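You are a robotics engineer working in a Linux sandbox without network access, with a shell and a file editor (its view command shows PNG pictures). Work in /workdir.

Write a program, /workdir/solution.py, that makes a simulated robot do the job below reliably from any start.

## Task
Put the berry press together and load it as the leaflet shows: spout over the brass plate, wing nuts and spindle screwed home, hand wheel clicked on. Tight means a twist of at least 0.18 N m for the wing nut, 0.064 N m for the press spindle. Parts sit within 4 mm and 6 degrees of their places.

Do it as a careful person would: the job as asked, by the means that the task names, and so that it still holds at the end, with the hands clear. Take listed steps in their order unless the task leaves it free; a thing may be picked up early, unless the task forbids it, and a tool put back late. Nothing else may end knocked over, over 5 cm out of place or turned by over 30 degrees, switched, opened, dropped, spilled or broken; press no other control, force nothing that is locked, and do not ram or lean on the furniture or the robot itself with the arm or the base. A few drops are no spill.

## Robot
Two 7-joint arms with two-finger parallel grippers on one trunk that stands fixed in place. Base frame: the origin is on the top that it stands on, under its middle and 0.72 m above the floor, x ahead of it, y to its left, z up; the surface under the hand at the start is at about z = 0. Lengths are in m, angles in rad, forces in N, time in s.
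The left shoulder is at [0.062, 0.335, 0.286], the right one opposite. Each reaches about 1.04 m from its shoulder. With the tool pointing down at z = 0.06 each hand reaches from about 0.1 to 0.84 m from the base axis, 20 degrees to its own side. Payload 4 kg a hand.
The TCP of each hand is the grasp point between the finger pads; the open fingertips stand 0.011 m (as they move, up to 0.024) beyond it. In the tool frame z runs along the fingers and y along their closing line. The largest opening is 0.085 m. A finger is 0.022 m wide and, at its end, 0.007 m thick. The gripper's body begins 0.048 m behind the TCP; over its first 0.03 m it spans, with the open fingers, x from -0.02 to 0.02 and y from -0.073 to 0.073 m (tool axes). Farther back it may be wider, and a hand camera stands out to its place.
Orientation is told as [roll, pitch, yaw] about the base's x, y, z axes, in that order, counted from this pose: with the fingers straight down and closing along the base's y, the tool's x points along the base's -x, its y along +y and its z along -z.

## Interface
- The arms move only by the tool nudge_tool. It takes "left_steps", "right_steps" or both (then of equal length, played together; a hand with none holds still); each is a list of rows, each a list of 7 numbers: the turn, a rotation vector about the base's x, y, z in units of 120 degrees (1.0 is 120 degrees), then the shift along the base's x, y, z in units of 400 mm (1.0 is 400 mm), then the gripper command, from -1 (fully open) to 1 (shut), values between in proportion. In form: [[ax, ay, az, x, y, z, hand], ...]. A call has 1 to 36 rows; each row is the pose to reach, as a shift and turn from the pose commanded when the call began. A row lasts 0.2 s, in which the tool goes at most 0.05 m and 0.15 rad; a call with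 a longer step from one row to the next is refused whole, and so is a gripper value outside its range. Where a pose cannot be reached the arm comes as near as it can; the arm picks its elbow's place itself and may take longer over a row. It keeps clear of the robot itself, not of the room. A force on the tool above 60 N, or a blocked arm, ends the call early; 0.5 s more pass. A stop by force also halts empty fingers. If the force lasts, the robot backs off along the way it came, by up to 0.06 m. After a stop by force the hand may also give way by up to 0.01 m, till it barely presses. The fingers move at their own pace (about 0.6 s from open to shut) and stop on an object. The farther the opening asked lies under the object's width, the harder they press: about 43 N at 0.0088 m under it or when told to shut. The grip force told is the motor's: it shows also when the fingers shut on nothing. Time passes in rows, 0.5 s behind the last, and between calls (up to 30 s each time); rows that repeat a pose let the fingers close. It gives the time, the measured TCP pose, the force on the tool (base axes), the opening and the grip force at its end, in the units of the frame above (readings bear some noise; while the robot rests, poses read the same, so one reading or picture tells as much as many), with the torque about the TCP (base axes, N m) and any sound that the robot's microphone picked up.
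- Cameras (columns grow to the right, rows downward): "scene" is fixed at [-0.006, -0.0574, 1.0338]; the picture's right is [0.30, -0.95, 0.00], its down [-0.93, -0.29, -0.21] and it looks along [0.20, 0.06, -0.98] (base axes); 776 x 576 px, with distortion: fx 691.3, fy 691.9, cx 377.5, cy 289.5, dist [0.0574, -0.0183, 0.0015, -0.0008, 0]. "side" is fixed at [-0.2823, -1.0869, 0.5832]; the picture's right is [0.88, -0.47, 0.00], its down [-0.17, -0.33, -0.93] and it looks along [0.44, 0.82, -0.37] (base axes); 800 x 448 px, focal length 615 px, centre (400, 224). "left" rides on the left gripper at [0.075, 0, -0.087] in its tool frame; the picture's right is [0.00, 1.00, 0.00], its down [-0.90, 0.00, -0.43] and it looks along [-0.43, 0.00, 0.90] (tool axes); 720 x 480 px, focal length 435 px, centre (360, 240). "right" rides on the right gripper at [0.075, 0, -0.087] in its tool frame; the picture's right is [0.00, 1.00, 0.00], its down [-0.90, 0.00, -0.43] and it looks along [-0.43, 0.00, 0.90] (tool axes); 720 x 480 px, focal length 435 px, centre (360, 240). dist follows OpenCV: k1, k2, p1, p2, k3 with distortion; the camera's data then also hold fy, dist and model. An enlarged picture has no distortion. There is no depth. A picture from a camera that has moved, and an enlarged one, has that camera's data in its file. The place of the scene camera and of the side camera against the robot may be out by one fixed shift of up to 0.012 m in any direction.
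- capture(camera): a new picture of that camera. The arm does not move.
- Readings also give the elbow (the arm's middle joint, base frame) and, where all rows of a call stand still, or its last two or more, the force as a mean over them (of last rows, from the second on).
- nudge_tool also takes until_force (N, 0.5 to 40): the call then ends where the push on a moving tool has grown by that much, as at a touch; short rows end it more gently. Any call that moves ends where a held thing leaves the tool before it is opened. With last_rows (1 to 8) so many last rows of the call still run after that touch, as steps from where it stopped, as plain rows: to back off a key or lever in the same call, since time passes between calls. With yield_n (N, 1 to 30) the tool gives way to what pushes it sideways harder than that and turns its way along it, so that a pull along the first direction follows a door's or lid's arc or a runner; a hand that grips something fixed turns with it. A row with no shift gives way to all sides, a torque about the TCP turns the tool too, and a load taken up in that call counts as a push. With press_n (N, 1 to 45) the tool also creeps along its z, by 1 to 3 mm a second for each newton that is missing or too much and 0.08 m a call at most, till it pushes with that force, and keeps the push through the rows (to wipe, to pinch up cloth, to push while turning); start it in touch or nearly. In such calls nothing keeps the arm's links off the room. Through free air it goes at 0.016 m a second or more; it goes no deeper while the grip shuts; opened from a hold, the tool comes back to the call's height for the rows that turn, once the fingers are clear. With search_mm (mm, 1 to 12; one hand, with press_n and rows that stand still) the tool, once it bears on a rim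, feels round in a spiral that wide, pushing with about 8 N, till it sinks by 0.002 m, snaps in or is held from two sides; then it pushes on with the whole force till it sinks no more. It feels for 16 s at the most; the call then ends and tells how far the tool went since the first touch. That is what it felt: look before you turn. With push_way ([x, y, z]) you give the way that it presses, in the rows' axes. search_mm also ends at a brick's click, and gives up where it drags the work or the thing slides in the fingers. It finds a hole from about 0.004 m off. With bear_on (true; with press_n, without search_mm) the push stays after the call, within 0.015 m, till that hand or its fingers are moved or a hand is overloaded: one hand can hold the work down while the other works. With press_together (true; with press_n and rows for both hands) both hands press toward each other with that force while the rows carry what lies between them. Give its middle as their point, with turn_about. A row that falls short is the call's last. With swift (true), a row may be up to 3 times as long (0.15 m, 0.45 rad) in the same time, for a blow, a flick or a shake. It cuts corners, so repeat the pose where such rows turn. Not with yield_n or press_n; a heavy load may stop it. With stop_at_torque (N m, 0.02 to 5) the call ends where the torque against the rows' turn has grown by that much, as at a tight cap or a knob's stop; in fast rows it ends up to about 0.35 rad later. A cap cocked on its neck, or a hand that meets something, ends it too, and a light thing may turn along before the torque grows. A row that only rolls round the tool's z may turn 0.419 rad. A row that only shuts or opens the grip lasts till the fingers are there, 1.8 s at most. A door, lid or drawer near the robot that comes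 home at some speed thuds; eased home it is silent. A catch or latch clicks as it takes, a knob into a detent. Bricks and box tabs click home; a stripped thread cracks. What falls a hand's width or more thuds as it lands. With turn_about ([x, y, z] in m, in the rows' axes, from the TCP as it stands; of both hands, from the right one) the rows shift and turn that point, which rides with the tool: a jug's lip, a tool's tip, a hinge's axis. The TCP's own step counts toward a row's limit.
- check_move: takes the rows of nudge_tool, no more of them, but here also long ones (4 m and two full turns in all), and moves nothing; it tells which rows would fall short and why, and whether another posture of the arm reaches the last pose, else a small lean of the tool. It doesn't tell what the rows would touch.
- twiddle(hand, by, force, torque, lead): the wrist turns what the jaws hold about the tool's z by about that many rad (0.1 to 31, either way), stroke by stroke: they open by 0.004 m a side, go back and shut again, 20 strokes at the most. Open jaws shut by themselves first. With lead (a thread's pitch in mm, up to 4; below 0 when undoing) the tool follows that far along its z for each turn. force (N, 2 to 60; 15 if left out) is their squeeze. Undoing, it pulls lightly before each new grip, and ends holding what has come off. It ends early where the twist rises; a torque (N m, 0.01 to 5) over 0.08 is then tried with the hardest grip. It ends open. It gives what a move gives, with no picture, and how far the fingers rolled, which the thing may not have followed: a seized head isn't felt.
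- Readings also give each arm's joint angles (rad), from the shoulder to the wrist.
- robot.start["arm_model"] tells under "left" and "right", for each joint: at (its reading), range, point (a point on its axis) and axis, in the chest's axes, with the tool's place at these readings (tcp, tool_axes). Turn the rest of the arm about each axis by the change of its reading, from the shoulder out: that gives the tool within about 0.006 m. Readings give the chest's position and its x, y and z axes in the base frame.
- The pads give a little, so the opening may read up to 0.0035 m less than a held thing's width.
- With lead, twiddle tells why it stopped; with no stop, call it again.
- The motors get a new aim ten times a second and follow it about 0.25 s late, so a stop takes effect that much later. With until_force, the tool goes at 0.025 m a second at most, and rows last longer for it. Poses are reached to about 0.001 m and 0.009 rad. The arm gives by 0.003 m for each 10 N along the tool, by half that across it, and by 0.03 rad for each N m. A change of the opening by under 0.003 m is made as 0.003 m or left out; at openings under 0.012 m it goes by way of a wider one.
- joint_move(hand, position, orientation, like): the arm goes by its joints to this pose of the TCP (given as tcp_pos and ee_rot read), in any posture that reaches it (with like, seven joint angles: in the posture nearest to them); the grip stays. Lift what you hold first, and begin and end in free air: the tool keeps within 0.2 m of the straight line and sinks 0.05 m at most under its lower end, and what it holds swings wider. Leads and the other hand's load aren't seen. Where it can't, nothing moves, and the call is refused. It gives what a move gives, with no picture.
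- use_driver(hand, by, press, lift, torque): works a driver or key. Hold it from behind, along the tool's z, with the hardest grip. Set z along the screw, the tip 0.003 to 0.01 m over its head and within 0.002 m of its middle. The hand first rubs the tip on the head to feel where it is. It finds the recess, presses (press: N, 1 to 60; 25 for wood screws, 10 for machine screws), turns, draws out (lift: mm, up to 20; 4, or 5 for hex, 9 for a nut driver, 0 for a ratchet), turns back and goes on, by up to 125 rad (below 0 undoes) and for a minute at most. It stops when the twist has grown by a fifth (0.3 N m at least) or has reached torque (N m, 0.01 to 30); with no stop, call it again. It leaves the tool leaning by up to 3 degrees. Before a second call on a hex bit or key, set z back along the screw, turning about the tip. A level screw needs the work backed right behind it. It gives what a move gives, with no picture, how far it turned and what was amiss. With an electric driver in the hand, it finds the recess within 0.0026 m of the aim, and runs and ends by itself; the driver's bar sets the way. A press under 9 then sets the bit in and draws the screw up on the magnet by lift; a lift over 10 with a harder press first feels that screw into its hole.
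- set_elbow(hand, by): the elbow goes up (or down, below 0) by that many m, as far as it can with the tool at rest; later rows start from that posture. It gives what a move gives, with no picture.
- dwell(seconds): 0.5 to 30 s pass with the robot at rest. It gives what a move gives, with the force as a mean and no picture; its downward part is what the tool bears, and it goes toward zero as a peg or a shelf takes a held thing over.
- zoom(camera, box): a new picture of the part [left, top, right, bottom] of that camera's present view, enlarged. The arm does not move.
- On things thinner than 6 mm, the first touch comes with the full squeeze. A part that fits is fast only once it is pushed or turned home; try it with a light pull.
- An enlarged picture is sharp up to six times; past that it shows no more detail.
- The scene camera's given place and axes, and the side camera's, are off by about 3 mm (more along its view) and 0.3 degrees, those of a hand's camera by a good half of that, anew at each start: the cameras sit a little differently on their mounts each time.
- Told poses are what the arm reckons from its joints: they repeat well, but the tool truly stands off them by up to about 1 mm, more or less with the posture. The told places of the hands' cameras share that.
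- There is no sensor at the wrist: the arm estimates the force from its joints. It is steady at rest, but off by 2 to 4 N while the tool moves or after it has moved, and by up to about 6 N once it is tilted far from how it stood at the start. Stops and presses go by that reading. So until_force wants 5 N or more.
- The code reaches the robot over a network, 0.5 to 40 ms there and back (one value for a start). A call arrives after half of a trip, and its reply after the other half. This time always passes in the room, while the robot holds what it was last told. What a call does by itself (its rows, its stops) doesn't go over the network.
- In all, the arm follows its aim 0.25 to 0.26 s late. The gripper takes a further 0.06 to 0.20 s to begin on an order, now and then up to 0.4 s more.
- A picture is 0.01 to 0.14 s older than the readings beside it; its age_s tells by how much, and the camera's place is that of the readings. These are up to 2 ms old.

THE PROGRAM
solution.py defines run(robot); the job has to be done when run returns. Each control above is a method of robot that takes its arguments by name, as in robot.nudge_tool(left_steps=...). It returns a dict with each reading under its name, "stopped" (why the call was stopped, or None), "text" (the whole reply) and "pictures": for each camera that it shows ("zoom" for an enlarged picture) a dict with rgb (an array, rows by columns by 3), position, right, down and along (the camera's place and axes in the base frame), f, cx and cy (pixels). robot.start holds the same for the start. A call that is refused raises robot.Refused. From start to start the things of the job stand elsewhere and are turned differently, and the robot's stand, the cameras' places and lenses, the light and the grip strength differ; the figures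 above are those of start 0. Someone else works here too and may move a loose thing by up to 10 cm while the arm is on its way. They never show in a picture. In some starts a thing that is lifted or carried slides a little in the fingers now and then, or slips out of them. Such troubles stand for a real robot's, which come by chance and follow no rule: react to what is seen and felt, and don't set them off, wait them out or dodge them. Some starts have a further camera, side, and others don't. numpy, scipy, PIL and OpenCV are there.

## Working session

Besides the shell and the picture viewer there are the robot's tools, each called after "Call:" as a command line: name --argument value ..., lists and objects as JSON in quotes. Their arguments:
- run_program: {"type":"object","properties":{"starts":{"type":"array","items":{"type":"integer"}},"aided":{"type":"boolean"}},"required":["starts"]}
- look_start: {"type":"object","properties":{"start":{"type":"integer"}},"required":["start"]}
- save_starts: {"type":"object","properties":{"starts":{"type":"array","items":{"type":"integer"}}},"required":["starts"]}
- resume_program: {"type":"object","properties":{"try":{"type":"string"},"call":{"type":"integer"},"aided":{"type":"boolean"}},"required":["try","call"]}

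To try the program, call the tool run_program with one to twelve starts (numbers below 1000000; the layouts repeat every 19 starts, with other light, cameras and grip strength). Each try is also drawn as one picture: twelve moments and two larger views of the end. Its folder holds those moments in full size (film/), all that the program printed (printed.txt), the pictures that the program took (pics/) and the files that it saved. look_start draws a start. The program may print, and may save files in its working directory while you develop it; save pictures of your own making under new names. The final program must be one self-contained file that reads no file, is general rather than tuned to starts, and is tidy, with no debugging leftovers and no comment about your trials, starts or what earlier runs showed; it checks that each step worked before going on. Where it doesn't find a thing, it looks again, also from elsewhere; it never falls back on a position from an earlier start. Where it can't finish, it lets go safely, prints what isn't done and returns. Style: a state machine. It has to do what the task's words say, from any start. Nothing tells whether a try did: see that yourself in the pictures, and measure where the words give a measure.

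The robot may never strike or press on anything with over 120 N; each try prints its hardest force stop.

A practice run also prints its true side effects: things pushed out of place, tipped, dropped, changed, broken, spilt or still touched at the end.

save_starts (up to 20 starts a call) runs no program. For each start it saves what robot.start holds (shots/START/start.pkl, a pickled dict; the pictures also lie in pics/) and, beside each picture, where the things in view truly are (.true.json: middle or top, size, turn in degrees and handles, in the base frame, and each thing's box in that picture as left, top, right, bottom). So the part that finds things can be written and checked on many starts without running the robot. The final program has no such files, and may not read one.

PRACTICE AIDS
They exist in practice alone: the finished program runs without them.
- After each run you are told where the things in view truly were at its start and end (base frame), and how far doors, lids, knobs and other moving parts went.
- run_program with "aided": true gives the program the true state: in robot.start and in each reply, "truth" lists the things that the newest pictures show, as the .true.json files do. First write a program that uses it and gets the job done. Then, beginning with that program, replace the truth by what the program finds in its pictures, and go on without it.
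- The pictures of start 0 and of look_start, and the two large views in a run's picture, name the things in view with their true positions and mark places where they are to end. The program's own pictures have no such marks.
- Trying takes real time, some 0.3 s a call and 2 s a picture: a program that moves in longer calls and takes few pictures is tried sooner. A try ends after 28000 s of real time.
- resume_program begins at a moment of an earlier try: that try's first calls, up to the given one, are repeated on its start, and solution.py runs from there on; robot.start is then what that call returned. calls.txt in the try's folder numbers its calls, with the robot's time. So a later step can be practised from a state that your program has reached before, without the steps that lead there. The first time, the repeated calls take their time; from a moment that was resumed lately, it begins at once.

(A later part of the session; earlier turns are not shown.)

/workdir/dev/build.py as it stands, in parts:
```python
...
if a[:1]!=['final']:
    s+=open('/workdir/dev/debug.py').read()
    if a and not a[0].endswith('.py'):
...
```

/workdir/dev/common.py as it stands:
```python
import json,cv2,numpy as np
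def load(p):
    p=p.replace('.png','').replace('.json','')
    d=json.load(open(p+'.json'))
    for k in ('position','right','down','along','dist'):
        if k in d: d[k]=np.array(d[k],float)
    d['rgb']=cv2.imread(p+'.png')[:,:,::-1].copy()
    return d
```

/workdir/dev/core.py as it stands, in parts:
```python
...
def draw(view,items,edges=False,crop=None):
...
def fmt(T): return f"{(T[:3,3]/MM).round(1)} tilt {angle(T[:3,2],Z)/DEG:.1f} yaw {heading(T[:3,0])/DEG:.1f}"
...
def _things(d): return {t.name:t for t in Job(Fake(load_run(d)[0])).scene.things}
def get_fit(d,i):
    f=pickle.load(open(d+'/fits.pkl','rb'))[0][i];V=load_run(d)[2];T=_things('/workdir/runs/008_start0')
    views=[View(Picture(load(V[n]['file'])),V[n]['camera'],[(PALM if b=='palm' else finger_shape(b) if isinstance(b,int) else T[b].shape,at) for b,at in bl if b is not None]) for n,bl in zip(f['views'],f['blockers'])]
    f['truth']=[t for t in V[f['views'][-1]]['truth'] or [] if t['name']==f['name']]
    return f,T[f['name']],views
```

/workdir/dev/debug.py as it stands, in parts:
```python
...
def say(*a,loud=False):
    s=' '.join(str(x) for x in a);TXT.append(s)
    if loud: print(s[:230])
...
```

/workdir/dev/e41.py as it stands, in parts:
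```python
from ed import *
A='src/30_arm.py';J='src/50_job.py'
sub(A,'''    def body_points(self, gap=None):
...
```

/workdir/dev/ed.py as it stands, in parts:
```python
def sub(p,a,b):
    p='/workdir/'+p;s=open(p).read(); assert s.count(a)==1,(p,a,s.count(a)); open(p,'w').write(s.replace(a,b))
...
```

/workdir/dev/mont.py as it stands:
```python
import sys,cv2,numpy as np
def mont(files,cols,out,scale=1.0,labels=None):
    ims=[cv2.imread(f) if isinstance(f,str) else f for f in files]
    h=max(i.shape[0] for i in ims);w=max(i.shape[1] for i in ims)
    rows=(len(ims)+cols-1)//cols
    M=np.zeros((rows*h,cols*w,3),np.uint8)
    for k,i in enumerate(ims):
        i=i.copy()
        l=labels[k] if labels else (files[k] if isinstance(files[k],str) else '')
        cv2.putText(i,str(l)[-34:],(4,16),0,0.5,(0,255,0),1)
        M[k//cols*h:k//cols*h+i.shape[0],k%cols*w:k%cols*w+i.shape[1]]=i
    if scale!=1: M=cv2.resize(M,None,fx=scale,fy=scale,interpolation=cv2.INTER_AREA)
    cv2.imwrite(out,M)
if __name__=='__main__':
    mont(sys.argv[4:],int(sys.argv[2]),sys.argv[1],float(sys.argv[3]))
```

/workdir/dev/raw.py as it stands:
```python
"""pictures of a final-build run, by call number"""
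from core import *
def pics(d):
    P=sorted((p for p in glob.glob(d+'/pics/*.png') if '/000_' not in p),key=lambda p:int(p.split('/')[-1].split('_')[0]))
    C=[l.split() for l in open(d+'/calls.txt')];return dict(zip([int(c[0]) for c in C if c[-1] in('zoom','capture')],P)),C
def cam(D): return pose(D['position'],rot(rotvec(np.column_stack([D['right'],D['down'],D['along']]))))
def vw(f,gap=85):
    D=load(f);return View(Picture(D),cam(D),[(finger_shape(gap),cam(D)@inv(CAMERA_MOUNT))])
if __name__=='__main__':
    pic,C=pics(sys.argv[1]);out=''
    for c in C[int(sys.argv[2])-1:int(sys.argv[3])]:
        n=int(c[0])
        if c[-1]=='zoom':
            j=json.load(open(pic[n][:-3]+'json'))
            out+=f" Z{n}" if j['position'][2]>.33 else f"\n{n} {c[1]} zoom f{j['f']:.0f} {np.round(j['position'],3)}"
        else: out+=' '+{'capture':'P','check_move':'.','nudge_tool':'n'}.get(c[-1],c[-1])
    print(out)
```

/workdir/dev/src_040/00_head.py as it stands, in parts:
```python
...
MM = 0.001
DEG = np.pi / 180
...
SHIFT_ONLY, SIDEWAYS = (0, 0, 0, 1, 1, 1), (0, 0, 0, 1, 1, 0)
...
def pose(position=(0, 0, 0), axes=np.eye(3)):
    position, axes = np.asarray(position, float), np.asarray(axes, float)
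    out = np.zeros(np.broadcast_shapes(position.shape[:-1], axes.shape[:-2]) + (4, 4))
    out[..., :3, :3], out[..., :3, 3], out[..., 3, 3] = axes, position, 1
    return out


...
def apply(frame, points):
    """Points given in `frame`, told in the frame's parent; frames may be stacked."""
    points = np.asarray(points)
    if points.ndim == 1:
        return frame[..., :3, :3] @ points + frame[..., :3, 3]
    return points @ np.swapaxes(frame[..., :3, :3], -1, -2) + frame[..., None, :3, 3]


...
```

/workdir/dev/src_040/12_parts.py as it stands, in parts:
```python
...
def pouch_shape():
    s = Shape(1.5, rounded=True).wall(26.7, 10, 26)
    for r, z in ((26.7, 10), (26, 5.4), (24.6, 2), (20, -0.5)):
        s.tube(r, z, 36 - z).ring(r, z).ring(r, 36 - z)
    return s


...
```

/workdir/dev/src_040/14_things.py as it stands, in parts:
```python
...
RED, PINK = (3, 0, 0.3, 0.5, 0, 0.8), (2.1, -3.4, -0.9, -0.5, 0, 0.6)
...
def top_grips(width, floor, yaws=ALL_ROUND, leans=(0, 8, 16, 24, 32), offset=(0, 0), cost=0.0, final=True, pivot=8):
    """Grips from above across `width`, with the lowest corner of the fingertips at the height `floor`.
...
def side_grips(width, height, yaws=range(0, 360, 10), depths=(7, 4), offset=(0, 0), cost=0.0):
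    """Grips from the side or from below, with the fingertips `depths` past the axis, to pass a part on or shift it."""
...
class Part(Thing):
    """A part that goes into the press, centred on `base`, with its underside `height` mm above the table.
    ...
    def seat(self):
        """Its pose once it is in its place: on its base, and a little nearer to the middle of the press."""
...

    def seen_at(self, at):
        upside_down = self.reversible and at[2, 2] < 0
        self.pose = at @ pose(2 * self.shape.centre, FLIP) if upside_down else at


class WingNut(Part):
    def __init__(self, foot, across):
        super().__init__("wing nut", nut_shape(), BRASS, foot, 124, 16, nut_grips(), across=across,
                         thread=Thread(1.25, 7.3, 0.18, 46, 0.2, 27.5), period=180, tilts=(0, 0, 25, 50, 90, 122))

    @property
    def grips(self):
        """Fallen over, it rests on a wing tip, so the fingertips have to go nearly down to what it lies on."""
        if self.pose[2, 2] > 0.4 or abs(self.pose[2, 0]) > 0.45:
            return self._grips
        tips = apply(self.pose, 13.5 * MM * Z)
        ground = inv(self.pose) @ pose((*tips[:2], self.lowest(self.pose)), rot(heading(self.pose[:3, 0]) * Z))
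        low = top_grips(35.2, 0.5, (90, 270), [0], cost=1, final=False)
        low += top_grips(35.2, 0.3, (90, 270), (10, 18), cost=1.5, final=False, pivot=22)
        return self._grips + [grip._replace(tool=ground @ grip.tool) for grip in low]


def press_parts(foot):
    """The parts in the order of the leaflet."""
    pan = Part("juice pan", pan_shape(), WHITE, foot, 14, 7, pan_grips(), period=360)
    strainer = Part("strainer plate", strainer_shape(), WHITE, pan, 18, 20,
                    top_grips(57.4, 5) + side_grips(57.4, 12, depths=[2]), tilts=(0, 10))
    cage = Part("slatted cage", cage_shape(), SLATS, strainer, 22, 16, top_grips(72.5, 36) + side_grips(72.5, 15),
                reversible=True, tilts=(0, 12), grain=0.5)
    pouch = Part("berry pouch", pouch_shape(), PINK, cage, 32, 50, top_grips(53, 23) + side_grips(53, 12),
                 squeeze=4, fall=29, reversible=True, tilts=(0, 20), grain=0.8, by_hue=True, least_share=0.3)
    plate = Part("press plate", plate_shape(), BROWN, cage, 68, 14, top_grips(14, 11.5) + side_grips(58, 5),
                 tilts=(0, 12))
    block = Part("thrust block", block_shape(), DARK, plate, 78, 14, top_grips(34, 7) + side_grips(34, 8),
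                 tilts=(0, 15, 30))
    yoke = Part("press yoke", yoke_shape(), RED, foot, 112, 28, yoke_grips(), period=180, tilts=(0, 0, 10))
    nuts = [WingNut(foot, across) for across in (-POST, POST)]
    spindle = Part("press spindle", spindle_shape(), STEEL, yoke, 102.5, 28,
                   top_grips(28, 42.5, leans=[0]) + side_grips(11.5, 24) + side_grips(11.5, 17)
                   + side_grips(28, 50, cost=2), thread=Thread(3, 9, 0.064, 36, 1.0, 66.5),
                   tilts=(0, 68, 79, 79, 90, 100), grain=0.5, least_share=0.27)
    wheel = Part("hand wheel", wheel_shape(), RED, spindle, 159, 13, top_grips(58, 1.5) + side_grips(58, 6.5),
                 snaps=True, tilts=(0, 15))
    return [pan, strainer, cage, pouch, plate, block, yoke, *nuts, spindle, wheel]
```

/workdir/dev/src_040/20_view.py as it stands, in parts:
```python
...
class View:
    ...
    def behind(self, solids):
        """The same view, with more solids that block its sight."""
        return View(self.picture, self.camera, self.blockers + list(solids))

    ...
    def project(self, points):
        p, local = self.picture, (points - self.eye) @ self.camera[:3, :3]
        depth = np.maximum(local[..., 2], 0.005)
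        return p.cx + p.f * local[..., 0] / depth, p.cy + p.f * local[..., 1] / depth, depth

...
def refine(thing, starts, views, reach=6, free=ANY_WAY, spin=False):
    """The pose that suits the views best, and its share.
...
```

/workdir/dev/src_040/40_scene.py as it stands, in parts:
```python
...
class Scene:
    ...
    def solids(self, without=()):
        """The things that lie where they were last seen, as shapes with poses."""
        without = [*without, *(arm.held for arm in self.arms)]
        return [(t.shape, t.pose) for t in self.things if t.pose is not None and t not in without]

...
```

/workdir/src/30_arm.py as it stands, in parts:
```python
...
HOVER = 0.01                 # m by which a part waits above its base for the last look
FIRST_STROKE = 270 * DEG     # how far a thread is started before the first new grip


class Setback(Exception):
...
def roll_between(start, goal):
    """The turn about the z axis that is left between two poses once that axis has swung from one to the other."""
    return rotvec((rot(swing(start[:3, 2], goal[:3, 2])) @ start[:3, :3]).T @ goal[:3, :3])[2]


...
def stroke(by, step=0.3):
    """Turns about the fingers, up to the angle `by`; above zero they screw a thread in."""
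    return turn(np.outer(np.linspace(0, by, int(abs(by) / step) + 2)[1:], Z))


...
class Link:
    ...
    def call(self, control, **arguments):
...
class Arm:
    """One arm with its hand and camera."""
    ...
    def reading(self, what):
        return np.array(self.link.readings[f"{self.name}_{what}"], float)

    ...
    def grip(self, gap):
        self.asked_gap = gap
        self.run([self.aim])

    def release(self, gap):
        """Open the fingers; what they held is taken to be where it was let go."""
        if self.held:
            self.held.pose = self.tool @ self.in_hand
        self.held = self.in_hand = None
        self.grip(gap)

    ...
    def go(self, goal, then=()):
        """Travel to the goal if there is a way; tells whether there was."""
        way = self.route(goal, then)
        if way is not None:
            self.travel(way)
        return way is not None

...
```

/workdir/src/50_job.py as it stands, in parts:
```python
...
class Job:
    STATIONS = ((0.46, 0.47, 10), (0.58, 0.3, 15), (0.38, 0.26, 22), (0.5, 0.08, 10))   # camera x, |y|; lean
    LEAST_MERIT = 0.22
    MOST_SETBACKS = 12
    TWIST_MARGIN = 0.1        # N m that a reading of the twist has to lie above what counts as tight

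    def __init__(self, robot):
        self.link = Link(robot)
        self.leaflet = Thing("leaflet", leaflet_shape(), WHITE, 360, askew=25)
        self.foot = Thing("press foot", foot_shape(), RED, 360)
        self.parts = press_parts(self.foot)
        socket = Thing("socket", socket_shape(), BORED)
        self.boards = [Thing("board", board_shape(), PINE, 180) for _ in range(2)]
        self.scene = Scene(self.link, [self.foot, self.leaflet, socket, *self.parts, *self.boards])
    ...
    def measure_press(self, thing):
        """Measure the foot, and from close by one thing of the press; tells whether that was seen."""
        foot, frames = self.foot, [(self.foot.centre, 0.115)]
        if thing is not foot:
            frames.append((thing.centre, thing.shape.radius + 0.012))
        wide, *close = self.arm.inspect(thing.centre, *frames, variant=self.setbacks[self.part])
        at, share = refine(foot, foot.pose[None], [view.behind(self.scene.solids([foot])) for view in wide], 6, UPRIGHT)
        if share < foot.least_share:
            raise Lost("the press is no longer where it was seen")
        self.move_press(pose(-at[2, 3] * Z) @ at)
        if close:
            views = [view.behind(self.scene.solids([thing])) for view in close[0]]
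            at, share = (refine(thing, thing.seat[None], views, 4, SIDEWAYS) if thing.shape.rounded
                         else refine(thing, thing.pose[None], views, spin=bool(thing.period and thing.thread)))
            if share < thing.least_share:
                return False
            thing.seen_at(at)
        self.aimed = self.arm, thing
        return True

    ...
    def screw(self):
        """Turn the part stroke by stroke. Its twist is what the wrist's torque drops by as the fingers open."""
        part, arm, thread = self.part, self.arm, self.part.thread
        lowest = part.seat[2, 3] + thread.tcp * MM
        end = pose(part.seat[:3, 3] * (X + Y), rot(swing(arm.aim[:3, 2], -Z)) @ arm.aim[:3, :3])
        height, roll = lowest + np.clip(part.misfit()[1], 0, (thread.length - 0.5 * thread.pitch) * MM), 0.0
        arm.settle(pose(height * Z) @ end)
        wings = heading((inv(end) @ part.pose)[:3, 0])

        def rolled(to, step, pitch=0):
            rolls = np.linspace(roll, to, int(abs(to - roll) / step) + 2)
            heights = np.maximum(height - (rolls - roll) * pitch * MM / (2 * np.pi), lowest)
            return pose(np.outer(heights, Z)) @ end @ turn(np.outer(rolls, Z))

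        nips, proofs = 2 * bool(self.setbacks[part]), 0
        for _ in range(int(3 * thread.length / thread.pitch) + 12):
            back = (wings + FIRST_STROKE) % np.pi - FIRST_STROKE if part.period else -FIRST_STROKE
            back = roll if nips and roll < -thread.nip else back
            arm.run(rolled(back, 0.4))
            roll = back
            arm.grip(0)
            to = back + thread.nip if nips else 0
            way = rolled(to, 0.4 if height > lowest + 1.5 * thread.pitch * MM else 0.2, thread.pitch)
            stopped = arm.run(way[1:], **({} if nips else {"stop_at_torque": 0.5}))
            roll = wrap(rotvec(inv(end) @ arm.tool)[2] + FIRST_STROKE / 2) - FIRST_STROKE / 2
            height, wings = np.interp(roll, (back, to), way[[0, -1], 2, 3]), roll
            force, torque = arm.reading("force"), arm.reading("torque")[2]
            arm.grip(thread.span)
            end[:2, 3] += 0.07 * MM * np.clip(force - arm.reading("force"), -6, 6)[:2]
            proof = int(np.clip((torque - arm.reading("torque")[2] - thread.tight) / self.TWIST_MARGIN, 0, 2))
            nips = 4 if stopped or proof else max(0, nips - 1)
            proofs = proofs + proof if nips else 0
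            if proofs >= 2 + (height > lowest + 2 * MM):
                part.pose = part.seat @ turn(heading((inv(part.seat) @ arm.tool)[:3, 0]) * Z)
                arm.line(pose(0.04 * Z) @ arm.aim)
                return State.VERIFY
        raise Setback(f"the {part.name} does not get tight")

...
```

```bash
cd /workdir
cd dev; cat > e42.py <<'EOF'
from ed import *
A='src/30_arm.py';J='src/50_job.py'
sub(A,'''FIRST_STROKE = 270 * DEG     # how far a thread is started before the first new grip
''','''FIRST_STROKE = 270 * DEG     # how far a thread is started before the first new grip
GIVE = 0.03                  # rad by which the hand yields to each N m
''')
sub(A,'''    def release(self, gap):
''','''    def unload(self, gap):
        """Open the fingers; gives the force and the twist that they bore.

        The twist shows both in the wrist's torque and in how far the hand springs on as it lets go.
        """
        tool, force, torque = self.tool, self.reading("force"), self.reading("torque")[2]
        self.grip(gap)
        twists = torque - self.reading("torque")[2], roll_between(tool, self.tool) / GIVE
        return force - self.reading("force"), np.mean(twists)

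    def release(self, gap):
''')
sub(J,'''    TWIST_MARGIN = 0.1        # N m that a reading of the twist has to lie above what counts as tight
''','''    TWIST_SCATTER = 0.06      # N m by which one reading of the twist is commonly off
    TWIST_PROOF = 0.55        # N m by which the readings together have to exceed what counts as tight
''')
sub(J,'''        """Turn the part stroke by stroke. Its twist is what the wrist's torque drops by as the fingers open."""
''','''        """Turn the part stroke by stroke, and once it resists in short nips, till it is tight beyond doubt."""
''')
sub(J,'''        nips, proofs = 2 * bool(self.setbacks[part]), 0
        for _ in range(int(3 * thread.length / thread.pitch) + 12):
''','''        nips, proof = 2 * bool(self.setbacks[part]), 0
        for _ in range(int(3 * thread.length / thread.pitch) + 20):
''')
sub(J,'''            force, torque = arm.reading("force"), arm.reading("torque")[2]
            arm.grip(thread.span)
            end[:2, 3] += 0.07 * MM * np.clip(force - arm.reading("force"), -6, 6)[:2]
            proof = int(np.clip((torque - arm.reading("torque")[2] - thread.tight) / self.TWIST_MARGIN, 0, 2))
            nips = 4 if stopped or proof else max(0, nips - 1)
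            proofs = proofs + proof if nips else 0
            if proofs >= 2 + (height > lowest + 2 * MM):
''','''            force, twist = arm.unload(thread.span)
            end[:2, 3] += 0.07 * MM * np.clip(force[:2], -6, 6)
            proof = max(0, proof + twist - thread.tight - self.TWIST_SCATTER)
            nips = 4 if stopped or proof else max(0, nips - 1)
            if proof > self.TWIST_PROOF:
''')
sub('dev/debug.py','''DROP=0;''','''_unload=Arm.unload
def _unloaded(self,gap):
    s=bool(self.link.readings['stopped']);g=self.gap;m=self.reading('torque')[2];f,t=_unload(self,gap);m-=self.reading('torque')[2];p=JOB[0].part;y=''
    if TRUTH:
        c=[u for u in self.link.call('zoom',camera=self.name,box=[240,120,480,400])['truth'] if u['name']==p.name];VIEWS.append(dict(VIEWS[-1]))
        if c: u=min(c,key=lambda u:np.linalg.norm((u['centre']-p.seat[:3,3])[:2]));y=f"{u['yaw']:.0f}@{u['centre'][2]*1e3:.0f}"
    say(f"   unload {'S'*s}{m:.2f}/{2*t-m:.2f}:{y} gap {g:.1f}");return f,t
Arm.unload=_unloaded
DROP=0;''')
EOF
python e42.py; cat > tw.sh <<'EOF'
#!/bin/bash
for d in "$@"; do awk -v d=${d##*_} '/ SCREW /{n=0;name=$5" "$6" "$7} /^   unload/{a[++n]=$2} /VERIFY|SETBACK/{if(n){s="";for(i=(n>5?n-4:1);i<=n;i++)s=s" "a[i];print d,name,n,s;n=0}}' $d/log.txt; grep -ci crack $d/log.txt | grep -v '^0'; done
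EOF
chmod +x tw.sh; python raw.py ../runs/041_start116 130 230 | cut -c1-200
```

```text
 n
131 189.6 zoom f562 [0.238 0.526 0.12 ] n . n n
136 201.0 zoom f562 [0.252 0.013 0.152] n P n n n . n
144 209.2 zoom f435 [0.236 0.083 0.246]
145 209.2 zoom f799 [0.236 0.083 0.246] n
147 210.8 zoom f435 [0.352 0.018 0.245]
148 210.9 zoom f799 [0.352 0.018 0.246] . n
151 215.7 zoom f1065 [ 0.274 -0.091  0.219] n
153 217.3 zoom f1060 [ 0.146 -0.126  0.218] . n n
157 222.8 zoom f976 [ 0.179 -0.127  0.169] n n
160 226.6 zoom f858 [ 0.188 -0.128  0.14 ] n . n
164 232.5 zoom f858 [0.388 0.064 0.223] n P n n n . n
172 240.9 zoom f435 [0.387 0.145 0.244]
173 241.0 zoom f1135 [0.387 0.145 0.244] n
175 242.6 zoom f435 [0.353 0.017 0.244]
176 242.7 zoom f1135 [0.353 0.017 0.244] n . n n n n . n
185 254.4 zoom f435 [0.354 0.021 0.243]
186 254.5 zoom f1135 [0.354 0.021 0.243] n
188 256.1 zoom f435 [0.389 0.149 0.243]
189 256.2 zoom f1139 [0.389 0.149 0.243] n . n . n
195 275.1 zoom f435 [0.332 0.178 0.246]
196 275.2 zoom f797 [0.333 0.178 0.246] n
198 276.8 zoom f435 [0.399 0.063 0.246]
199 276.8 zoom f799 [0.399 0.063 0.246] . n
202 279.1 zoom f1062 [0.399 0.068 0.244] n
204 280.6 zoom f1065 [0.333 0.182 0.243] . n
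207 286.5 zoom f435 [0.336 0.18  0.244]
208 286.6 zoom f1135 [0.336 0.18  0.244] n
210 288.4 zoom f435 [0.401 0.064 0.244]
211 288.4 zoom f1135 [0.401 0.064 0.244] n . n . n
217 306.4 zoom f435 [0.31  0.178 0.246]
218 306.4 zoom f799 [0.31  0.178 0.246] n
220 308.0 zoom f435 [0.404 0.085 0.246]
221 308.1 zoom f800 [0.404 0.085 0.246] . n
224 310.1 zoom f1065 [0.407 0.086 0.245] n
226 311.6 zoom f1062 [0.313 0.18  0.244] . n
229 314.0 zoom f435 [0.316 0.179 0.246]
230 314.0 zoom f1135 [0.316 0.179 0.246]
```

```bash
cd /workdir/dev; cat > t54.py <<'EOF'
from raw import *
d='../runs/041_start116';pic,C=pics(d);p=_things('/workdir/runs/008_start0')['berry pouch'] if '_things' in dir() else None
import core;p=core._things('/workdir/runs/008_start0')['berry pouch'];cage=core._things('/workdir/runs/008_start0')['slatted cage']
ims=[]
for a,b in((173,176),(186,189),(202,204),(208,211),(224,226),(230,233)):
    V=[vw(pic[n]).behind([(cage.shape,pose((.321,.096,.022)))]) for n in(a,b)]
    at,s=refine(p,pose((.321,.096,.032))[None],V,4,SIDEWAYS);at2,s2=refine(p,at[None],V);print(a,fmt(at),round(s,2),'free',(apply(at2,p.shape.centre)/MM).round(1),fmt(at2),round(s2,2))
    ims.append(np.vstack([draw(v,[(p.shape,at)],True,crop=260) for v in V]))
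cv2.imwrite('/tmp/p116.png',np.hstack(ims))
EOF
python t54.py; python raw.py ../runs/041_start110 290 420 | cut -c1-160
```

```text
173 [322.6  97.6  32. ] tilt 0.0 yaw 0.0 0.31 free [328.2  95.3  56.4] [325.1  89.3  39.7] tilt 22.1 yaw -1.3 0.44
186 [319.3  94.2  32. ] tilt 0.0 yaw 0.0 0.29 free [318.9  87.5  66.5] [314.   92.   49.7] tilt 21.7 yaw -27.9 0.34
202 [320.   94.7  32. ] tilt 0.0 yaw 0.0 0.32 free [319.1  94.7  50.9] [316.6  94.   33. ] tilt 8.2 yaw -11.8 0.35
208 [320.5  95.   32. ] tilt 0.0 yaw 0.0 0.29 free [319.9  94.   49.2] [317.9  91.4  31.5] tilt 10.3 yaw 0.3 0.33
224 [324.8  96.3  32. ] tilt 0.0 yaw 0.0 0.31 free [332.2  95.5  60.1] [336.   97.   42.6] tilt 13.2 yaw -7.2 0.36
230 [319.8  94.8  32. ] tilt 0.0 yaw 0.0 0.3 free [320.2  92.9  51. ] [324.9  86.5  34.9] tilt 26.2 yaw -23.8 0.39
 n
291 404.6 zoom f1420 [ 0.29  -0.568  0.189] . n n
295 410.3 zoom f1268 [ 0.289 -0.552  0.127] n n
298 414.6 zoom f1111 [ 0.284 -0.545  0.097] n . n
302 423.7 zoom f1111 [0.412 0.055 0.198] n P n n n . n
310 431.9 zoom f456 [0.348 0.038 0.284]
311 432.0 zoom f1470 [0.348 0.038 0.284] n
313 433.6 zoom f455 [ 0.463 -0.029  0.283]
314 433.7 zoom f1470 [ 0.463 -0.028  0.283] . n Z317 n Z319 . n Z322 n Z324 . n n
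328 451.1 zoom f435 [ 0.336 -0.223  0.162] n n
331 455.3 zoom f435 [ 0.339 -0.222  0.132] n . n
335 461.2 zoom f435 [0.366 0.034 0.264] n
337 462.7 zoom f435 [0.354 0.033 0.272] n P n n n . n Z345 Z346 n Z348 Z349 n . n . n Z355 n Z357 . n Z360 n Z362 . n Z365 Z366 n Z368 Z369 . n Z372 n Z374 . n
377 504.8 zoom f1450 [ 0.499 -0.195  0.217] n
379 506.4 zoom f1450 [ 0.533 -0.322  0.217] . n n
383 513.9 zoom f1258 [ 0.498 -0.203  0.158] n n
386 517.6 zoom f1099 [ 0.499 -0.202  0.127] n . n
390 526.6 zoom f1099 [0.293 0.011 0.264] n
392 527.9 zoom f1122 [0.296 0.011 0.269] n
394 529.3 zoom f1114 [0.296 0.012 0.267] n P n n
399 533.5 zoom f1116 [0.295 0.011 0.261] n n
402 536.4 zoom f1116 [0.297 0.013 0.261] n n
405 539.6 zoom f1118 [0.294 0.012 0.262] n n n n n n n n n n n n n n n
```

View /tmp/p116.png

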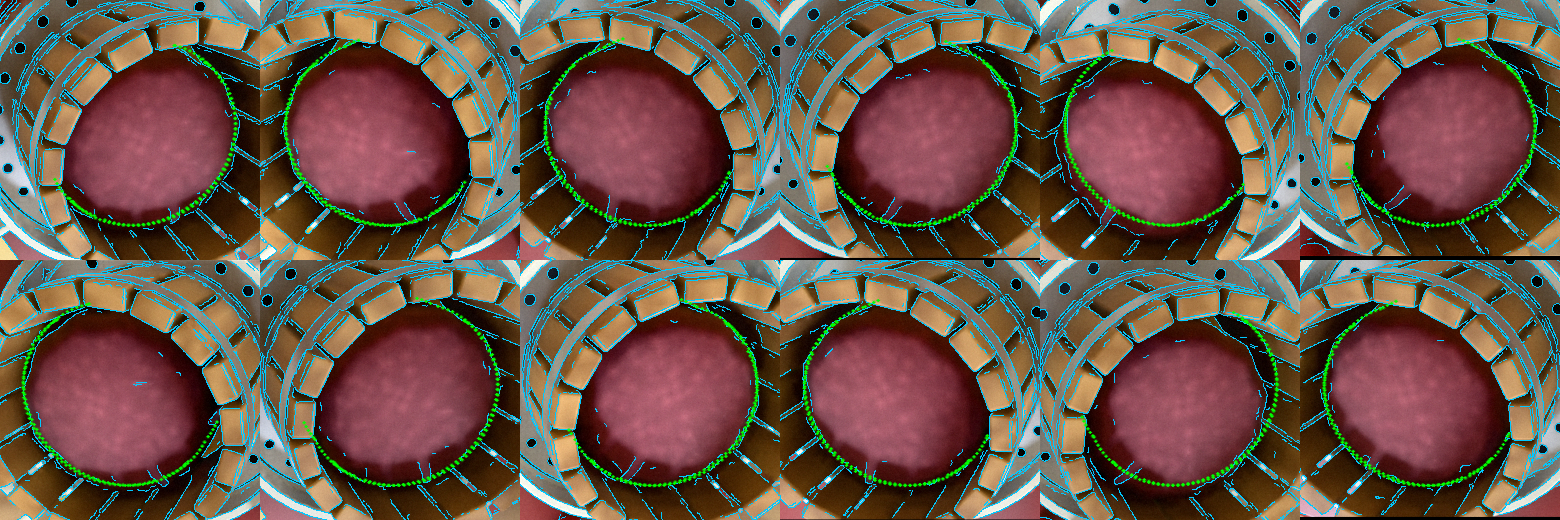

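```bash
cd /workdir; cat src/20_view.py; grep -n "def pouch_shape" -A14 src/12_parts.py
```

```text
# ----------------------------------------------------------------------------
# Pictures, and fitting the models to them
# ----------------------------------------------------------------------------

class Picture:
    """One picture with its sharp edges, sorted by their direction for quick look-up."""

    BINS = 12

    def __init__(self, data):
        self.f, self.cx, self.cy = data["f"], data["cx"] - 0.5, data["cy"] - 0.5
        self.rgb = np.ascontiguousarray(data["rgb"], np.uint8)
        self.height, self.width = self.rgb.shape[:2]
        self._find_edges()
        self._nearest = None

    def shrunk(self, by, hue_only=False):
        """A smaller copy, in which threads and knurls melt into plain outlines."""
        rows, cols = self.height // by, self.width // by
        rgb = cv2.resize(self.rgb[:rows * by, :cols * by], (cols, rows), interpolation=cv2.INTER_AREA)
        if hue_only:
            soft = cv2.GaussianBlur(rgb.astype(np.float32), (0, 0), 0.7) + 8
            rgb = np.minimum(128 * soft / soft.mean(2, keepdims=True), 255)
        return Picture({"rgb": rgb, "f": self.f / by, "cx": (self.cx + 0.5) / by, "cy": (self.cy + 0.5) / by})

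    def _find_edges(self):
        image = np.sqrt(self.rgb.astype(np.float32) + 30) * 22

        def gradient(sigma):
            soft = cv2.GaussianBlur(image, (0, 0), sigma)
            return cv2.Sobel(soft, -1, 1, 0, scale=1 / 8), cv2.Sobel(soft, -1, 0, 1, scale=1 / 8)

        def total(channels):
            return channels[..., 0] + channels[..., 1] + channels[..., 2]

        (gx, gy), (wide_x, wide_y) = gradient(0.9), gradient(3.0)
        xx, xy, yy = total(gx * gx), total(gx * gy), total(gy * gy)
        strength = np.sqrt((xx + yy) / 2 + np.hypot((xx - yy) / 2, xy))
        sine, cosine, energy = (cv2.GaussianBlur(v, (0, 0), 1.3) for v in (2 * xy, xx - yy, xx + yy))
        across = 0.5 * np.arctan2(sine, cosine)
        nx, ny = np.cos(across), np.sin(across)
        sharp = np.sqrt(total(((gx - wide_x) * nx[..., None] + (gy - wide_y) * ny[..., None]) ** 2))
        v, u = np.indices(strength.shape, dtype=np.float32)
        ahead = cv2.remap(strength, u + nx, v + ny, cv2.INTER_LINEAR)
        behind = cv2.remap(strength, u - nx, v - ny, cv2.INTER_LINEAR)
        grain = max(0.3, np.percentile(sharp[::3, ::3], 40))
        keep = (strength >= ahead) & (strength > behind) & (sharp > 2 * grain) & (sharp > 0.3 * strength)
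        keep &= (strength > 2.2 * grain) & (np.hypot(sine, cosine) > 0.55 * energy)
        keep &= strength > 0.2 * cv2.dilate(strength, np.ones((9, 9), np.uint8))
        keep[:3] = keep[-3:] = keep[:, :3] = keep[:, -3:] = False
        count, chain = cv2.connectedComponents(keep.astype(np.uint8))
        keep &= (np.bincount(chain[keep], sharp[keep] / grain - 2, count) > 14)[chain]
        shift = 0.5 * (ahead - behind)[keep] / (2 * strength - ahead - behind)[keep]
        self.normals = np.column_stack([nx[keep], ny[keep]])
        self.edges = np.column_stack([u[keep], v[keep]]) + shift[:, None] * self.normals
        self.normals = np.vstack([[1, 0], self.normals]).astype(np.float32)[:65535]
        self.edges = np.vstack([[-9999, -9999], self.edges]).astype(np.float32)[:65535]

    def nearest(self, u, v, across):
        """For each place, the index of the nearest edge point whose normal is about `across`."""
        if self._nearest is None:
            self._nearest = np.zeros((self.BINS, self.height, self.width), np.uint16)
            cols, rows = np.round(self.edges).astype(int).T
            for k in range(self.BINS):
                alike = np.abs(self.normals[1:] @ compass(k * np.pi / self.BINS)[:2]) > np.cos(17 * DEG)
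                index = np.flatnonzero(alike) + 1
                if len(index):
                    empty = np.ones((self.height, self.width), np.uint8)
                    empty[rows[index], cols[index]] = 0
                    _, label = cv2.distanceTransformWithLabels(empty, cv2.DIST_L2, 5, labelType=cv2.DIST_LABEL_PIXEL)
                    table = np.zeros(label.max() + 1, np.uint16)
                    table[label[rows[index], cols[index]]] = index
                    self._nearest[k] = table[label]
        return self._nearest[np.round(across * self.BINS / np.pi).astype(int) % self.BINS,
                             np.clip(v + 0.5, 0, self.height - 1).astype(int),
                             np.clip(u + 0.5, 0, self.width - 1).astype(int)]


class View:
    """A picture, its camera's pose in some frame, and what blocks its sight there."""

    def __init__(self, picture, camera, blockers=(), claimed=None):
        self.picture, self.camera, self.blockers = picture, camera, list(blockers)
        self.eye = camera[:3, 3]
        self.claimed = claimed    # the pixels near edges that are known to belong to other things

    def within(self, frame):
        """The same view, told in the axes of `frame`."""
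        back = inv(frame)
        return View(self.picture, back @ self.camera, [(shape, back @ at) for shape, at in self.blockers])

    def behind(self, solids):
        """The same view, with more solids that block its sight."""
        return View(self.picture, self.camera, self.blockers + list(solids))

    def among(self, solids):
        """The same view behind the solids, blind to the edges that they account for."""
        view, claimed = self.behind(solids), np.zeros((self.picture.height, self.picture.width), np.uint8)
        for shape, at in solids:
            points, clear = view.sight(shape, at[None], slice(None))
            u, v, depth = self.project(apply(at, points[clear]))
            for spot in np.column_stack([u, v, 2 * MM * self.picture.f / depth])[self.shows(u, v)].round().astype(int):
                cv2.circle(claimed, spot[:2].tolist(), int(spot[2]), 1, -1)
        return View(self.picture, self.camera, view.blockers, claimed > 0)

    def coarser(self, at, grain, hue_only=False):
        """The same view with pixels of about `grain` mm at the point `at`."""
        by = int(np.clip(round(grain * MM * self.picture.f / np.linalg.norm(at - self.eye)), 1, 6))
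        if by == 1 and not hue_only:
            return self
        claimed = None if self.claimed is None else self.claimed[by // 2::by, by // 2::by]
        return View(self.picture.shrunk(by, hue_only), self.camera, self.blockers, claimed)

    def project(self, points):
        p, local = self.picture, (points - self.eye) @ self.camera[:3, :3]
        depth = np.maximum(local[..., 2], 0.005)
        return p.cx + p.f * local[..., 0] / depth, p.cy + p.f * local[..., 1] / depth, depth

    def shows(self, u, v, border=3):
        shown = (np.minimum(u, v) > border) & (u < self.picture.width - border) & (v < self.picture.height - border)
        if self.claimed is not None:
            shown[shown] = ~self.claimed[v[shown].astype(int), u[shown].astype(int)]
        return shown

    def rays(self, u, v):
        p = self.picture
        return np.stack([(u - p.cx) / p.f, (v - p.cy) / p.f, np.ones_like(u)], -1) @ self.camera[:3, :3].T

    def covered(self, solids):
        """The pixels that show the solids, or nearly."""
        rows, cols = self.picture.height, self.picture.width
        v, u = np.mgrid[1:rows:3, 1:cols:3].astype(float)
        mask = np.zeros(u.shape, np.uint8)
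        for shape, at in solids:
            us, vs, _ = self.project(apply(at, shape.corners))
            box = (u > us.min()) & (u < us.max()) & (v > vs.min()) & (v < vs.max())
            beyond = apply(inv(at), self.eye + 2 * self.rays(u[box], v[box]))
            mask[box] |= shape.hides(beyond[None], apply(inv(at), self.eye)[None])[0]
        return cv2.resize(cv2.dilate(mask, None), (cols, rows), interpolation=cv2.INTER_NEAREST) > 0

    def sight(self, shape, poses, pick):
        """The picked edge points of the shape at each pose, in its own axes, and which are in sight."""
        eyes = apply(inv(poses), self.eye)
        points = shape.edges(eyes, pick)
        clear = ~shape.hides(points, eyes, shape.rounded)
        toward = apply(poses, shape.centre) - self.eye
        for blocker, at in self.blockers:
            aside = apply(at, blocker.centre) - self.eye
            if angle(toward, aside).min() < 1.3 * (shape.radius / np.linalg.norm(toward[0])
                                                   + blocker.radius / np.linalg.norm(aside)):
                clear &= ~blocker.hides(apply(inv(at) @ poses, points), apply(inv(at), self.eye)[None])
        return points, clear

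    def match(self, points, tangents):
        """Pair model points with picture edges: the edges' planes of sight, the distances, a pixel's size."""
        p = self.picture
        u, v, depth = self.project(points)
        t = tangents @ self.camera[:3, :3]
        du, dv = t[..., 0] - t[..., 2] * (u - p.cx) / p.f, t[..., 1] - t[..., 2] * (v - p.cy) / p.f
        index = p.nearest(u, v, np.arctan2(du, -dv))
        (eu, ev), (nu, nv) = p.edges.T[:, index], p.normals.T[:, index]
        planes = np.stack([nu, nv, -(nu * (eu - p.cx) + nv * (ev - p.cy)) / p.f], -1) @ self.camera[:3, :3].T
        across, along = (u - eu) * nu + (v - ev) * nv, (v - ev) * nu - (u - eu) * nv
        pixel = depth / p.f
        return planes, np.hypot(across, np.maximum(np.abs(along) - 1, 0)) * pixel, pixel, self.shows(u, v)


def fit(shape, poses, views, widths, samples=10 ** 6, free=ANY_WAY):
    """Pull each pose onto the edges in the views, with ever narrower `widths` (mm) of attraction.

    `free` tells which turns and shifts about x, y and z are allowed. Gives the poses, the best
    first, and for each the share of its visible edges that the pictures bear out.
    """
    pick = np.unique(np.linspace(0, len(shape.points) - 1, min(samples, len(shape.points))).astype(int))
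    poses, free = poses.copy(), np.asarray(free, float)
    for step, width in enumerate([*widths, widths[-1]]):
        if step % 4 == 0 or step == len(widths):
            sights = [view.sight(shape, poses, pick) for view in views]
        centre = apply(poses, shape.centre)
        tangents = shape.tangents[pick] @ np.swapaxes(poses[:, :3, :3], 1, 2)
        normal, pull = np.zeros((len(poses), 6, 6)), np.zeros((len(poses), 6, 1))
        found, expected = np.zeros((2, len(poses)))
        for view, (local, clear) in zip(views, sights):
            points = apply(poses, local)
            planes, apart, pixel, shown = view.match(points, tangents)
            weight = (clear & shown) / (1 + (apart / np.maximum(width * MM, 1.5 * pixel)) ** 2) ** 2
            rows = np.concatenate([np.cross(points - centre[:, None], planes) / shape.radius, planes], -1) * free
            weighted = np.swapaxes(rows * weight[..., None], 1, 2)
            normal += weighted @ rows
            pull -= weighted @ np.sum(planes * (points - view.eye), -1, keepdims=True)
            found += weight.sum(1)
            expected += (clear & shown).sum(1)
        if step == len(widths):
            shares = found / np.maximum(expected, 0.15 * len(pick))
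            order = np.argsort(-shares * found ** 0.5)
            return poses[order], shares[order]
        change = np.linalg.solve(normal + np.eye(6) * (0.002 * width * found + 1e-3)[:, None, None], pull)[..., 0]
        poses[:, :3, :3] = rot(change[:, :3] / shape.radius) @ poses[:, :3, :3]
        poses[:, :3, 3] = centre + change[:, 3:] - poses[:, :3, :3] @ shape.centre


def refine(thing, starts, views, reach=6, free=ANY_WAY, spin=False):
    """The pose that suits the views best, and its share.

    It is sought within about `reach` mm of the starts, and with `spin` at every turn about the thing's own axis.
    """
    shape, random = thing.shape, np.random.default_rng(0)
    at = apply(starts[0], shape.centre)
    coarse = [view.coarser(at, thing.grain, hue_only) for view in views for hue_only in {False, thing.by_hue}]
    poses, _ = fit(shape, starts, coarse, np.geomspace(reach, 1, 8), 90, free)
    if spin:
        spun = poses[0] @ turn(np.outer(np.arange(0, thing.period, 6) * DEG, Z))
        poses, _ = fit(shape, np.concatenate([poses[:6], spun]), coarse, (3, 2, 1.5, 1), 240, free)
    for spread in (1, 0.6, 0.3):
        best = np.repeat(poses[:6], 10, 0)
        jolt = random.normal(0, min(reach, 3) * spread * MM, (len(best), 6)) * free
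        jolt[::10] = 0
        shaken = pose(best[:, :3, 3] + jolt[:, 3:], rot(jolt[:, :3] / shape.radius) @ best[:, :3, :3])
        poses, _ = fit(shape, shaken, coarse, np.geomspace(4 * spread, 0.6, 8), 180, free)
    poses, shares = fit(shape, poses[:4], coarse if thing.by_hue else views, (0.6, 0.5, 0.4, 0.4, 0.4), free=free)
    return poses[0], shares[0]


42:def pouch_shape():
43-    s = Shape(1.5, rounded=True).wall(26.7, 10, 26)
44-    for r, z in ((26.7, 10), (26, 5.4), (24.6, 2), (20, -0.5)):
45-        s.tube(r, z, 36 - z).ring(r, z).ring(r, 36 - z)
46-    return s
47-
48-
49-def plate_shape():
50-    s = Shape(1.5).tube(29, 0, 10).tube(7, 9, 22.4).tube(5.6, 22, 24).ring(29, 10).ring(29, 0).wall(29, 0, 10)
51-    s.spacing = 0.8
52-    return s.ring(7, 22.4).ring(5.6, 24).wall(7, 11, 22)
53-
54-
55-def block_shape():
56-    s = Shape(1).tube(17, 0, 16, bore=8).tube(17, 15, 21.1).tube(16, 21, 22).wall(17, 0, 21)
```

```bash
cd /workdir/dev; cat > t55.py <<'EOF'
from raw import *
ims=[]
for d in sorted(glob.glob('../runs/041_*')+glob.glob('../runs/035_*'))[::2]+['../runs/041_start116']:
    pic,C=pics(d)
    for n,f in pic.items():
        j=json.load(open(f[:-3]+'json'))
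        if 1130<j['f']<1140 and .235<j['position'][2]<.25: break
    else: continue
    rgb=cv2.resize(load(f)['rgb'],None,fx=.25,fy=.25,interpolation=cv2.INTER_AREA);w=rgb.shape[1];h=rgb.shape[0];rgb=rgb[:,(w-h)//2:(w+h)//2]
    s=cv2.GaussianBlur(rgb.astype(np.float32),(0,0),.5)+8;hue=np.minimum(128*s/s.mean(2,keepdims=True),255);pk=(s@[1,-2,1])/s.sum(2)
    g=lambda x:np.repeat(np.clip(x,0,255)[...,None],3,2)
    print(d[-3:],'pouch',np.percentile(pk[h//2-15:h//2+15,h//2-15:h//2+15],[5,50]).round(2),'all',np.percentile(pk,[10,30,50,60]).round(2))
    ims.append(np.vstack([rgb,hue,g(60+400*pk),g(128+100*np.tanh((pk-.13)/.04))]).astype(np.uint8))
cv2.imwrite('/tmp/p.png',np.hstack(ims)[:,:,::-1])
EOF
python t55.py
```

```text
102 pouch [0.29 0.35] all [-0.03 -0.01  0.01  0.14]
104 pouch [0.24 0.28] all [-0.01  0.    0.02  0.16]
t93 pouch [0.29 0.33] all [-0.01  0.    0.03  0.14]
107 pouch [0.26 0.29] all [0.   0.02 0.07 0.25]
111 pouch [0.25 0.28] all [-0.    0.01  0.03  0.11]
115 pouch [0.31 0.36] all [-0.01  0.01  0.04  0.2 ]
116 pouch [0.23 0.25] all [-0.02 -0.    0.02  0.08]
```

View /tmp/p.png

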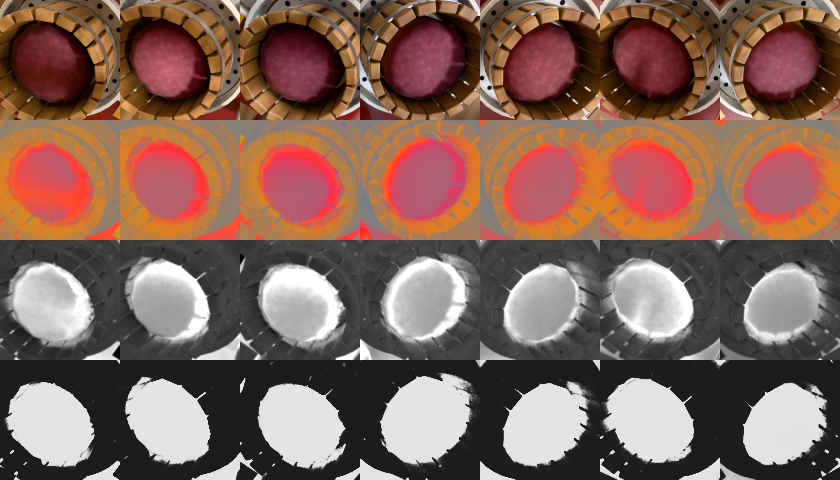

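```bash
cd /workdir/dev; cat > t55.py <<'EOF'
from raw import *
ims=[]
for d in sorted(glob.glob('../runs/041_*')+glob.glob('../runs/035_*'))[::2]+['../runs/041_start116']:
    pic,C=pics(d)
    for n,f in pic.items():
        j=json.load(open(f[:-3]+'json'))
        if 1130<j['f']<1140 and .235<j['position'][2]<.25: break
    else: continue
    rgb=cv2.resize(load(f)['rgb'].astype(np.float32),None,fx=.25,fy=.25,interpolation=cv2.INTER_AREA);w=rgb.shape[1];h=rgb.shape[0];rgb=rgb[:,(w-h)//2:(w+h)//2]
    s=cv2.GaussianBlur(rgb,(0,0),.5)+8;pk=(s@[0,-1,1])/(s@[0,1,1])
    g=lambda x:np.repeat(np.clip(x,0,255)[...,None],3,2)
    ims.append(np.vstack([np.sqrt(rgb)*16,g(160+400*pk)]).astype(np.uint8))
cv2.imwrite('/tmp/p.png',cv2.resize(np.hstack(ims)[:,:,::-1],None,fx=1.8,fy=1.8))
EOF
python t55.py; grep -h "measure_press berry" ../runs/028_*/log.txt | awk '{printf "%s ",$6}'
```

```text
0.36 0.33 0.34 0.41 0.39 0.43 0.45 0.35 0.46 0.44 0.35 0.36 0.45 0.38 0.43 0.42 0.45 0.41 0.37 0.36 0.42 0.38 
```

View /tmp/p.png

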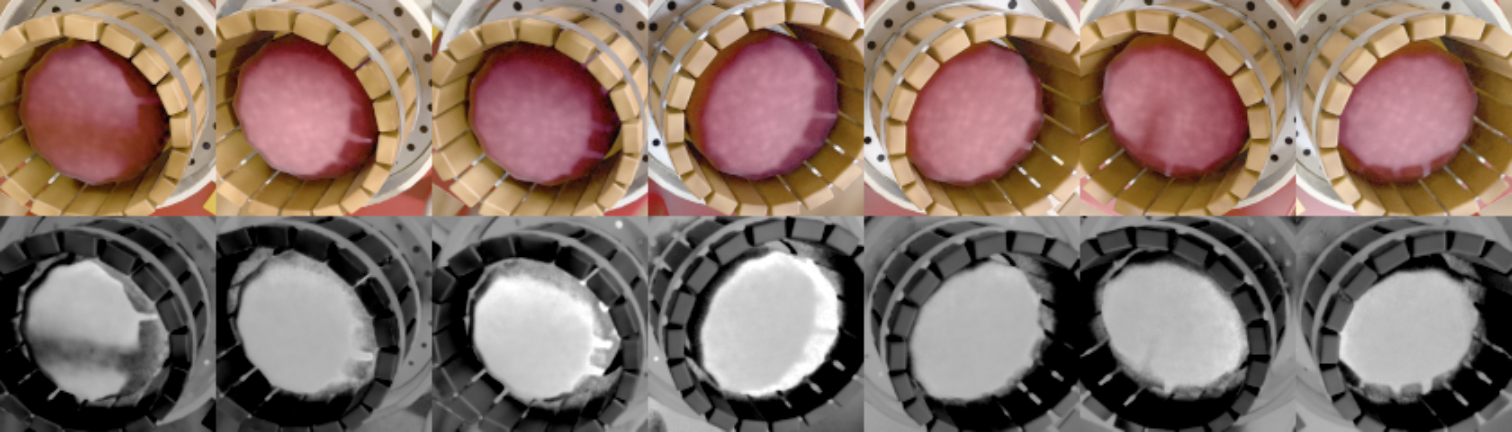

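```bash
cd /workdir/dev; cat > e43.py <<'EOF'
from ed import *
J='src/50_job.py';V='src/20_view.py';T='src/14_things.py'
sub(V,'''    def rays(self, u, v):
''','''    def pink(self, point):
        """Whether the picture is pink about this point."""
        u, v, _ = self.project(point)
        red, green, blue = cv2.getRectSubPix(self.picture.rgb, (41, 41), (float(u), float(v))).mean((0, 1))
        return red + blue - 2 * green > 0.1 * (red + green + blue)

    def rays(self, u, v):
''')
sub(T,'''    def seen_at(self, at):
''','''    def in_press(self, views):
        """Its pose in the press as close views show it, or None if it is not to be seen there."""
        at, share = refine(self, self.pose[None], views, spin=bool(self.period and self.thread))
        return at if share > self.least_share else None

    def seen_at(self, at):
''')
sub(T,'''class WingNut(Part):
''','''class Pouch(Part):
    def __init__(self, cage):
        super().__init__("berry pouch", pouch_shape(), PINK, cage, 32, 50, top_grips(53, 23) + side_grips(53, 12),
                         squeeze=4, fall=29, reversible=True, tilts=(0, 20), grain=0.8, by_hue=True, least_share=0.3)

    def in_press(self, views):
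        """In the cage much of its rim is lost in the shade, so its colour has to vouch for it."""
        at, share = refine(self, self.seat[None], views, 4, SIDEWAYS)
        top = apply(at, 2 * self.shape.centre)
        return at if share > 0.6 * self.least_share and all(view.pink(top) for view in views) else None


class WingNut(Part):
''')
sub(T,'''    pouch = Part("berry pouch", pouch_shape(), PINK, cage, 32, 50, top_grips(53, 23) + side_grips(53, 12),
                 squeeze=4, fall=29, reversible=True, tilts=(0, 20), grain=0.8, by_hue=True, least_share=0.3)
''','')
sub(T,'[pan, strainer, cage, pouch, plate','[pan, strainer, cage, Pouch(cage), plate')
sub(J,'''            views = [view.behind(self.scene.solids([thing])) for view in close[0]]
            at, share = (refine(thing, thing.seat[None], views, 4, SIDEWAYS) if thing.shape.rounded
                         else refine(thing, thing.pose[None], views, spin=bool(thing.period and thing.thread)))
            if share < thing.least_share:
''','''            at = thing.in_press([view.behind(self.scene.solids([thing])) for view in close[0]])
            if at is None:
''')
EOF
python e43.py; cat > t55.py <<'EOF'
from raw import *
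import core;p=core._things('/workdir/runs/008_start0')['berry pouch'];print(p.shape.centre)
def pk(v,P):
    u,w,_=v.project(P);r,g,b=cv2.getRectSubPix(v.picture.rgb,(41,41),(float(u),float(w))).mean((0,1));return round((r+b-2*g)/(r+g+b),2),bool(v.pink(P))
for d in sorted(glob.glob('../runs/028_*')):
    F=pickle.load(open(d+'/fits.pkl','rb'))[0];o=[]
    i=[i for i,f in enumerate(F) if f['who']=='measure_press' and f['name']=='berry pouch'][-1];f,t,V=get_fit(d,i);top=apply(f['T'],2*p.shape.centre)
    j=[i for i,f in enumerate(F[:i]) if f['who']=='measure_press' and f['name']=='slatted cage'][0];g,_,W=get_fit(d,j)
    print(d[-2:],*[f"{pk(v,top)[0]}{'+-'[not pk(v,top)[1]]}" for v in V+W],'empty share',round(refine(p,f['T'][None],[w.behind([(_.shape,g['T'])]) for w in W],4,SIDEWAYS)[1],2))
EOF
python t55.py; cd ..; python dev/build.py
```

```text
[0.    0.    0.018]
57 0.24+ 0.23+ -0.05- 0.0- empty share 0.35
58 0.41+ 0.41+ 0.02- 0.01- empty share 0.37
59 0.3+ 0.3+ 0.01- -0.02- empty share 0.37
60 0.24+ 0.24+ -0.0- -0.02- empty share 0.31
61 0.32+ 0.28+ 0.02- -0.02- empty share 0.34
62 0.31+ 0.3+ 0.0- 0.05- empty share 0.38
63 0.33+ 0.35+ -0.01- 0.02- empty share 0.34
64 0.39+ 0.25+ -0.03- -0.05- empty share 0.36
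65 0.31+ 0.32+ 0.02- 0.01- empty share 0.29
66 0.26+ 0.27+ 0.01- 0.04- empty share 0.33
67 0.31+ 0.31+ 0.04- -0.01- empty share 0.33
68 0.27+ 0.27+ 0.02- 0.02- empty share 0.38
```

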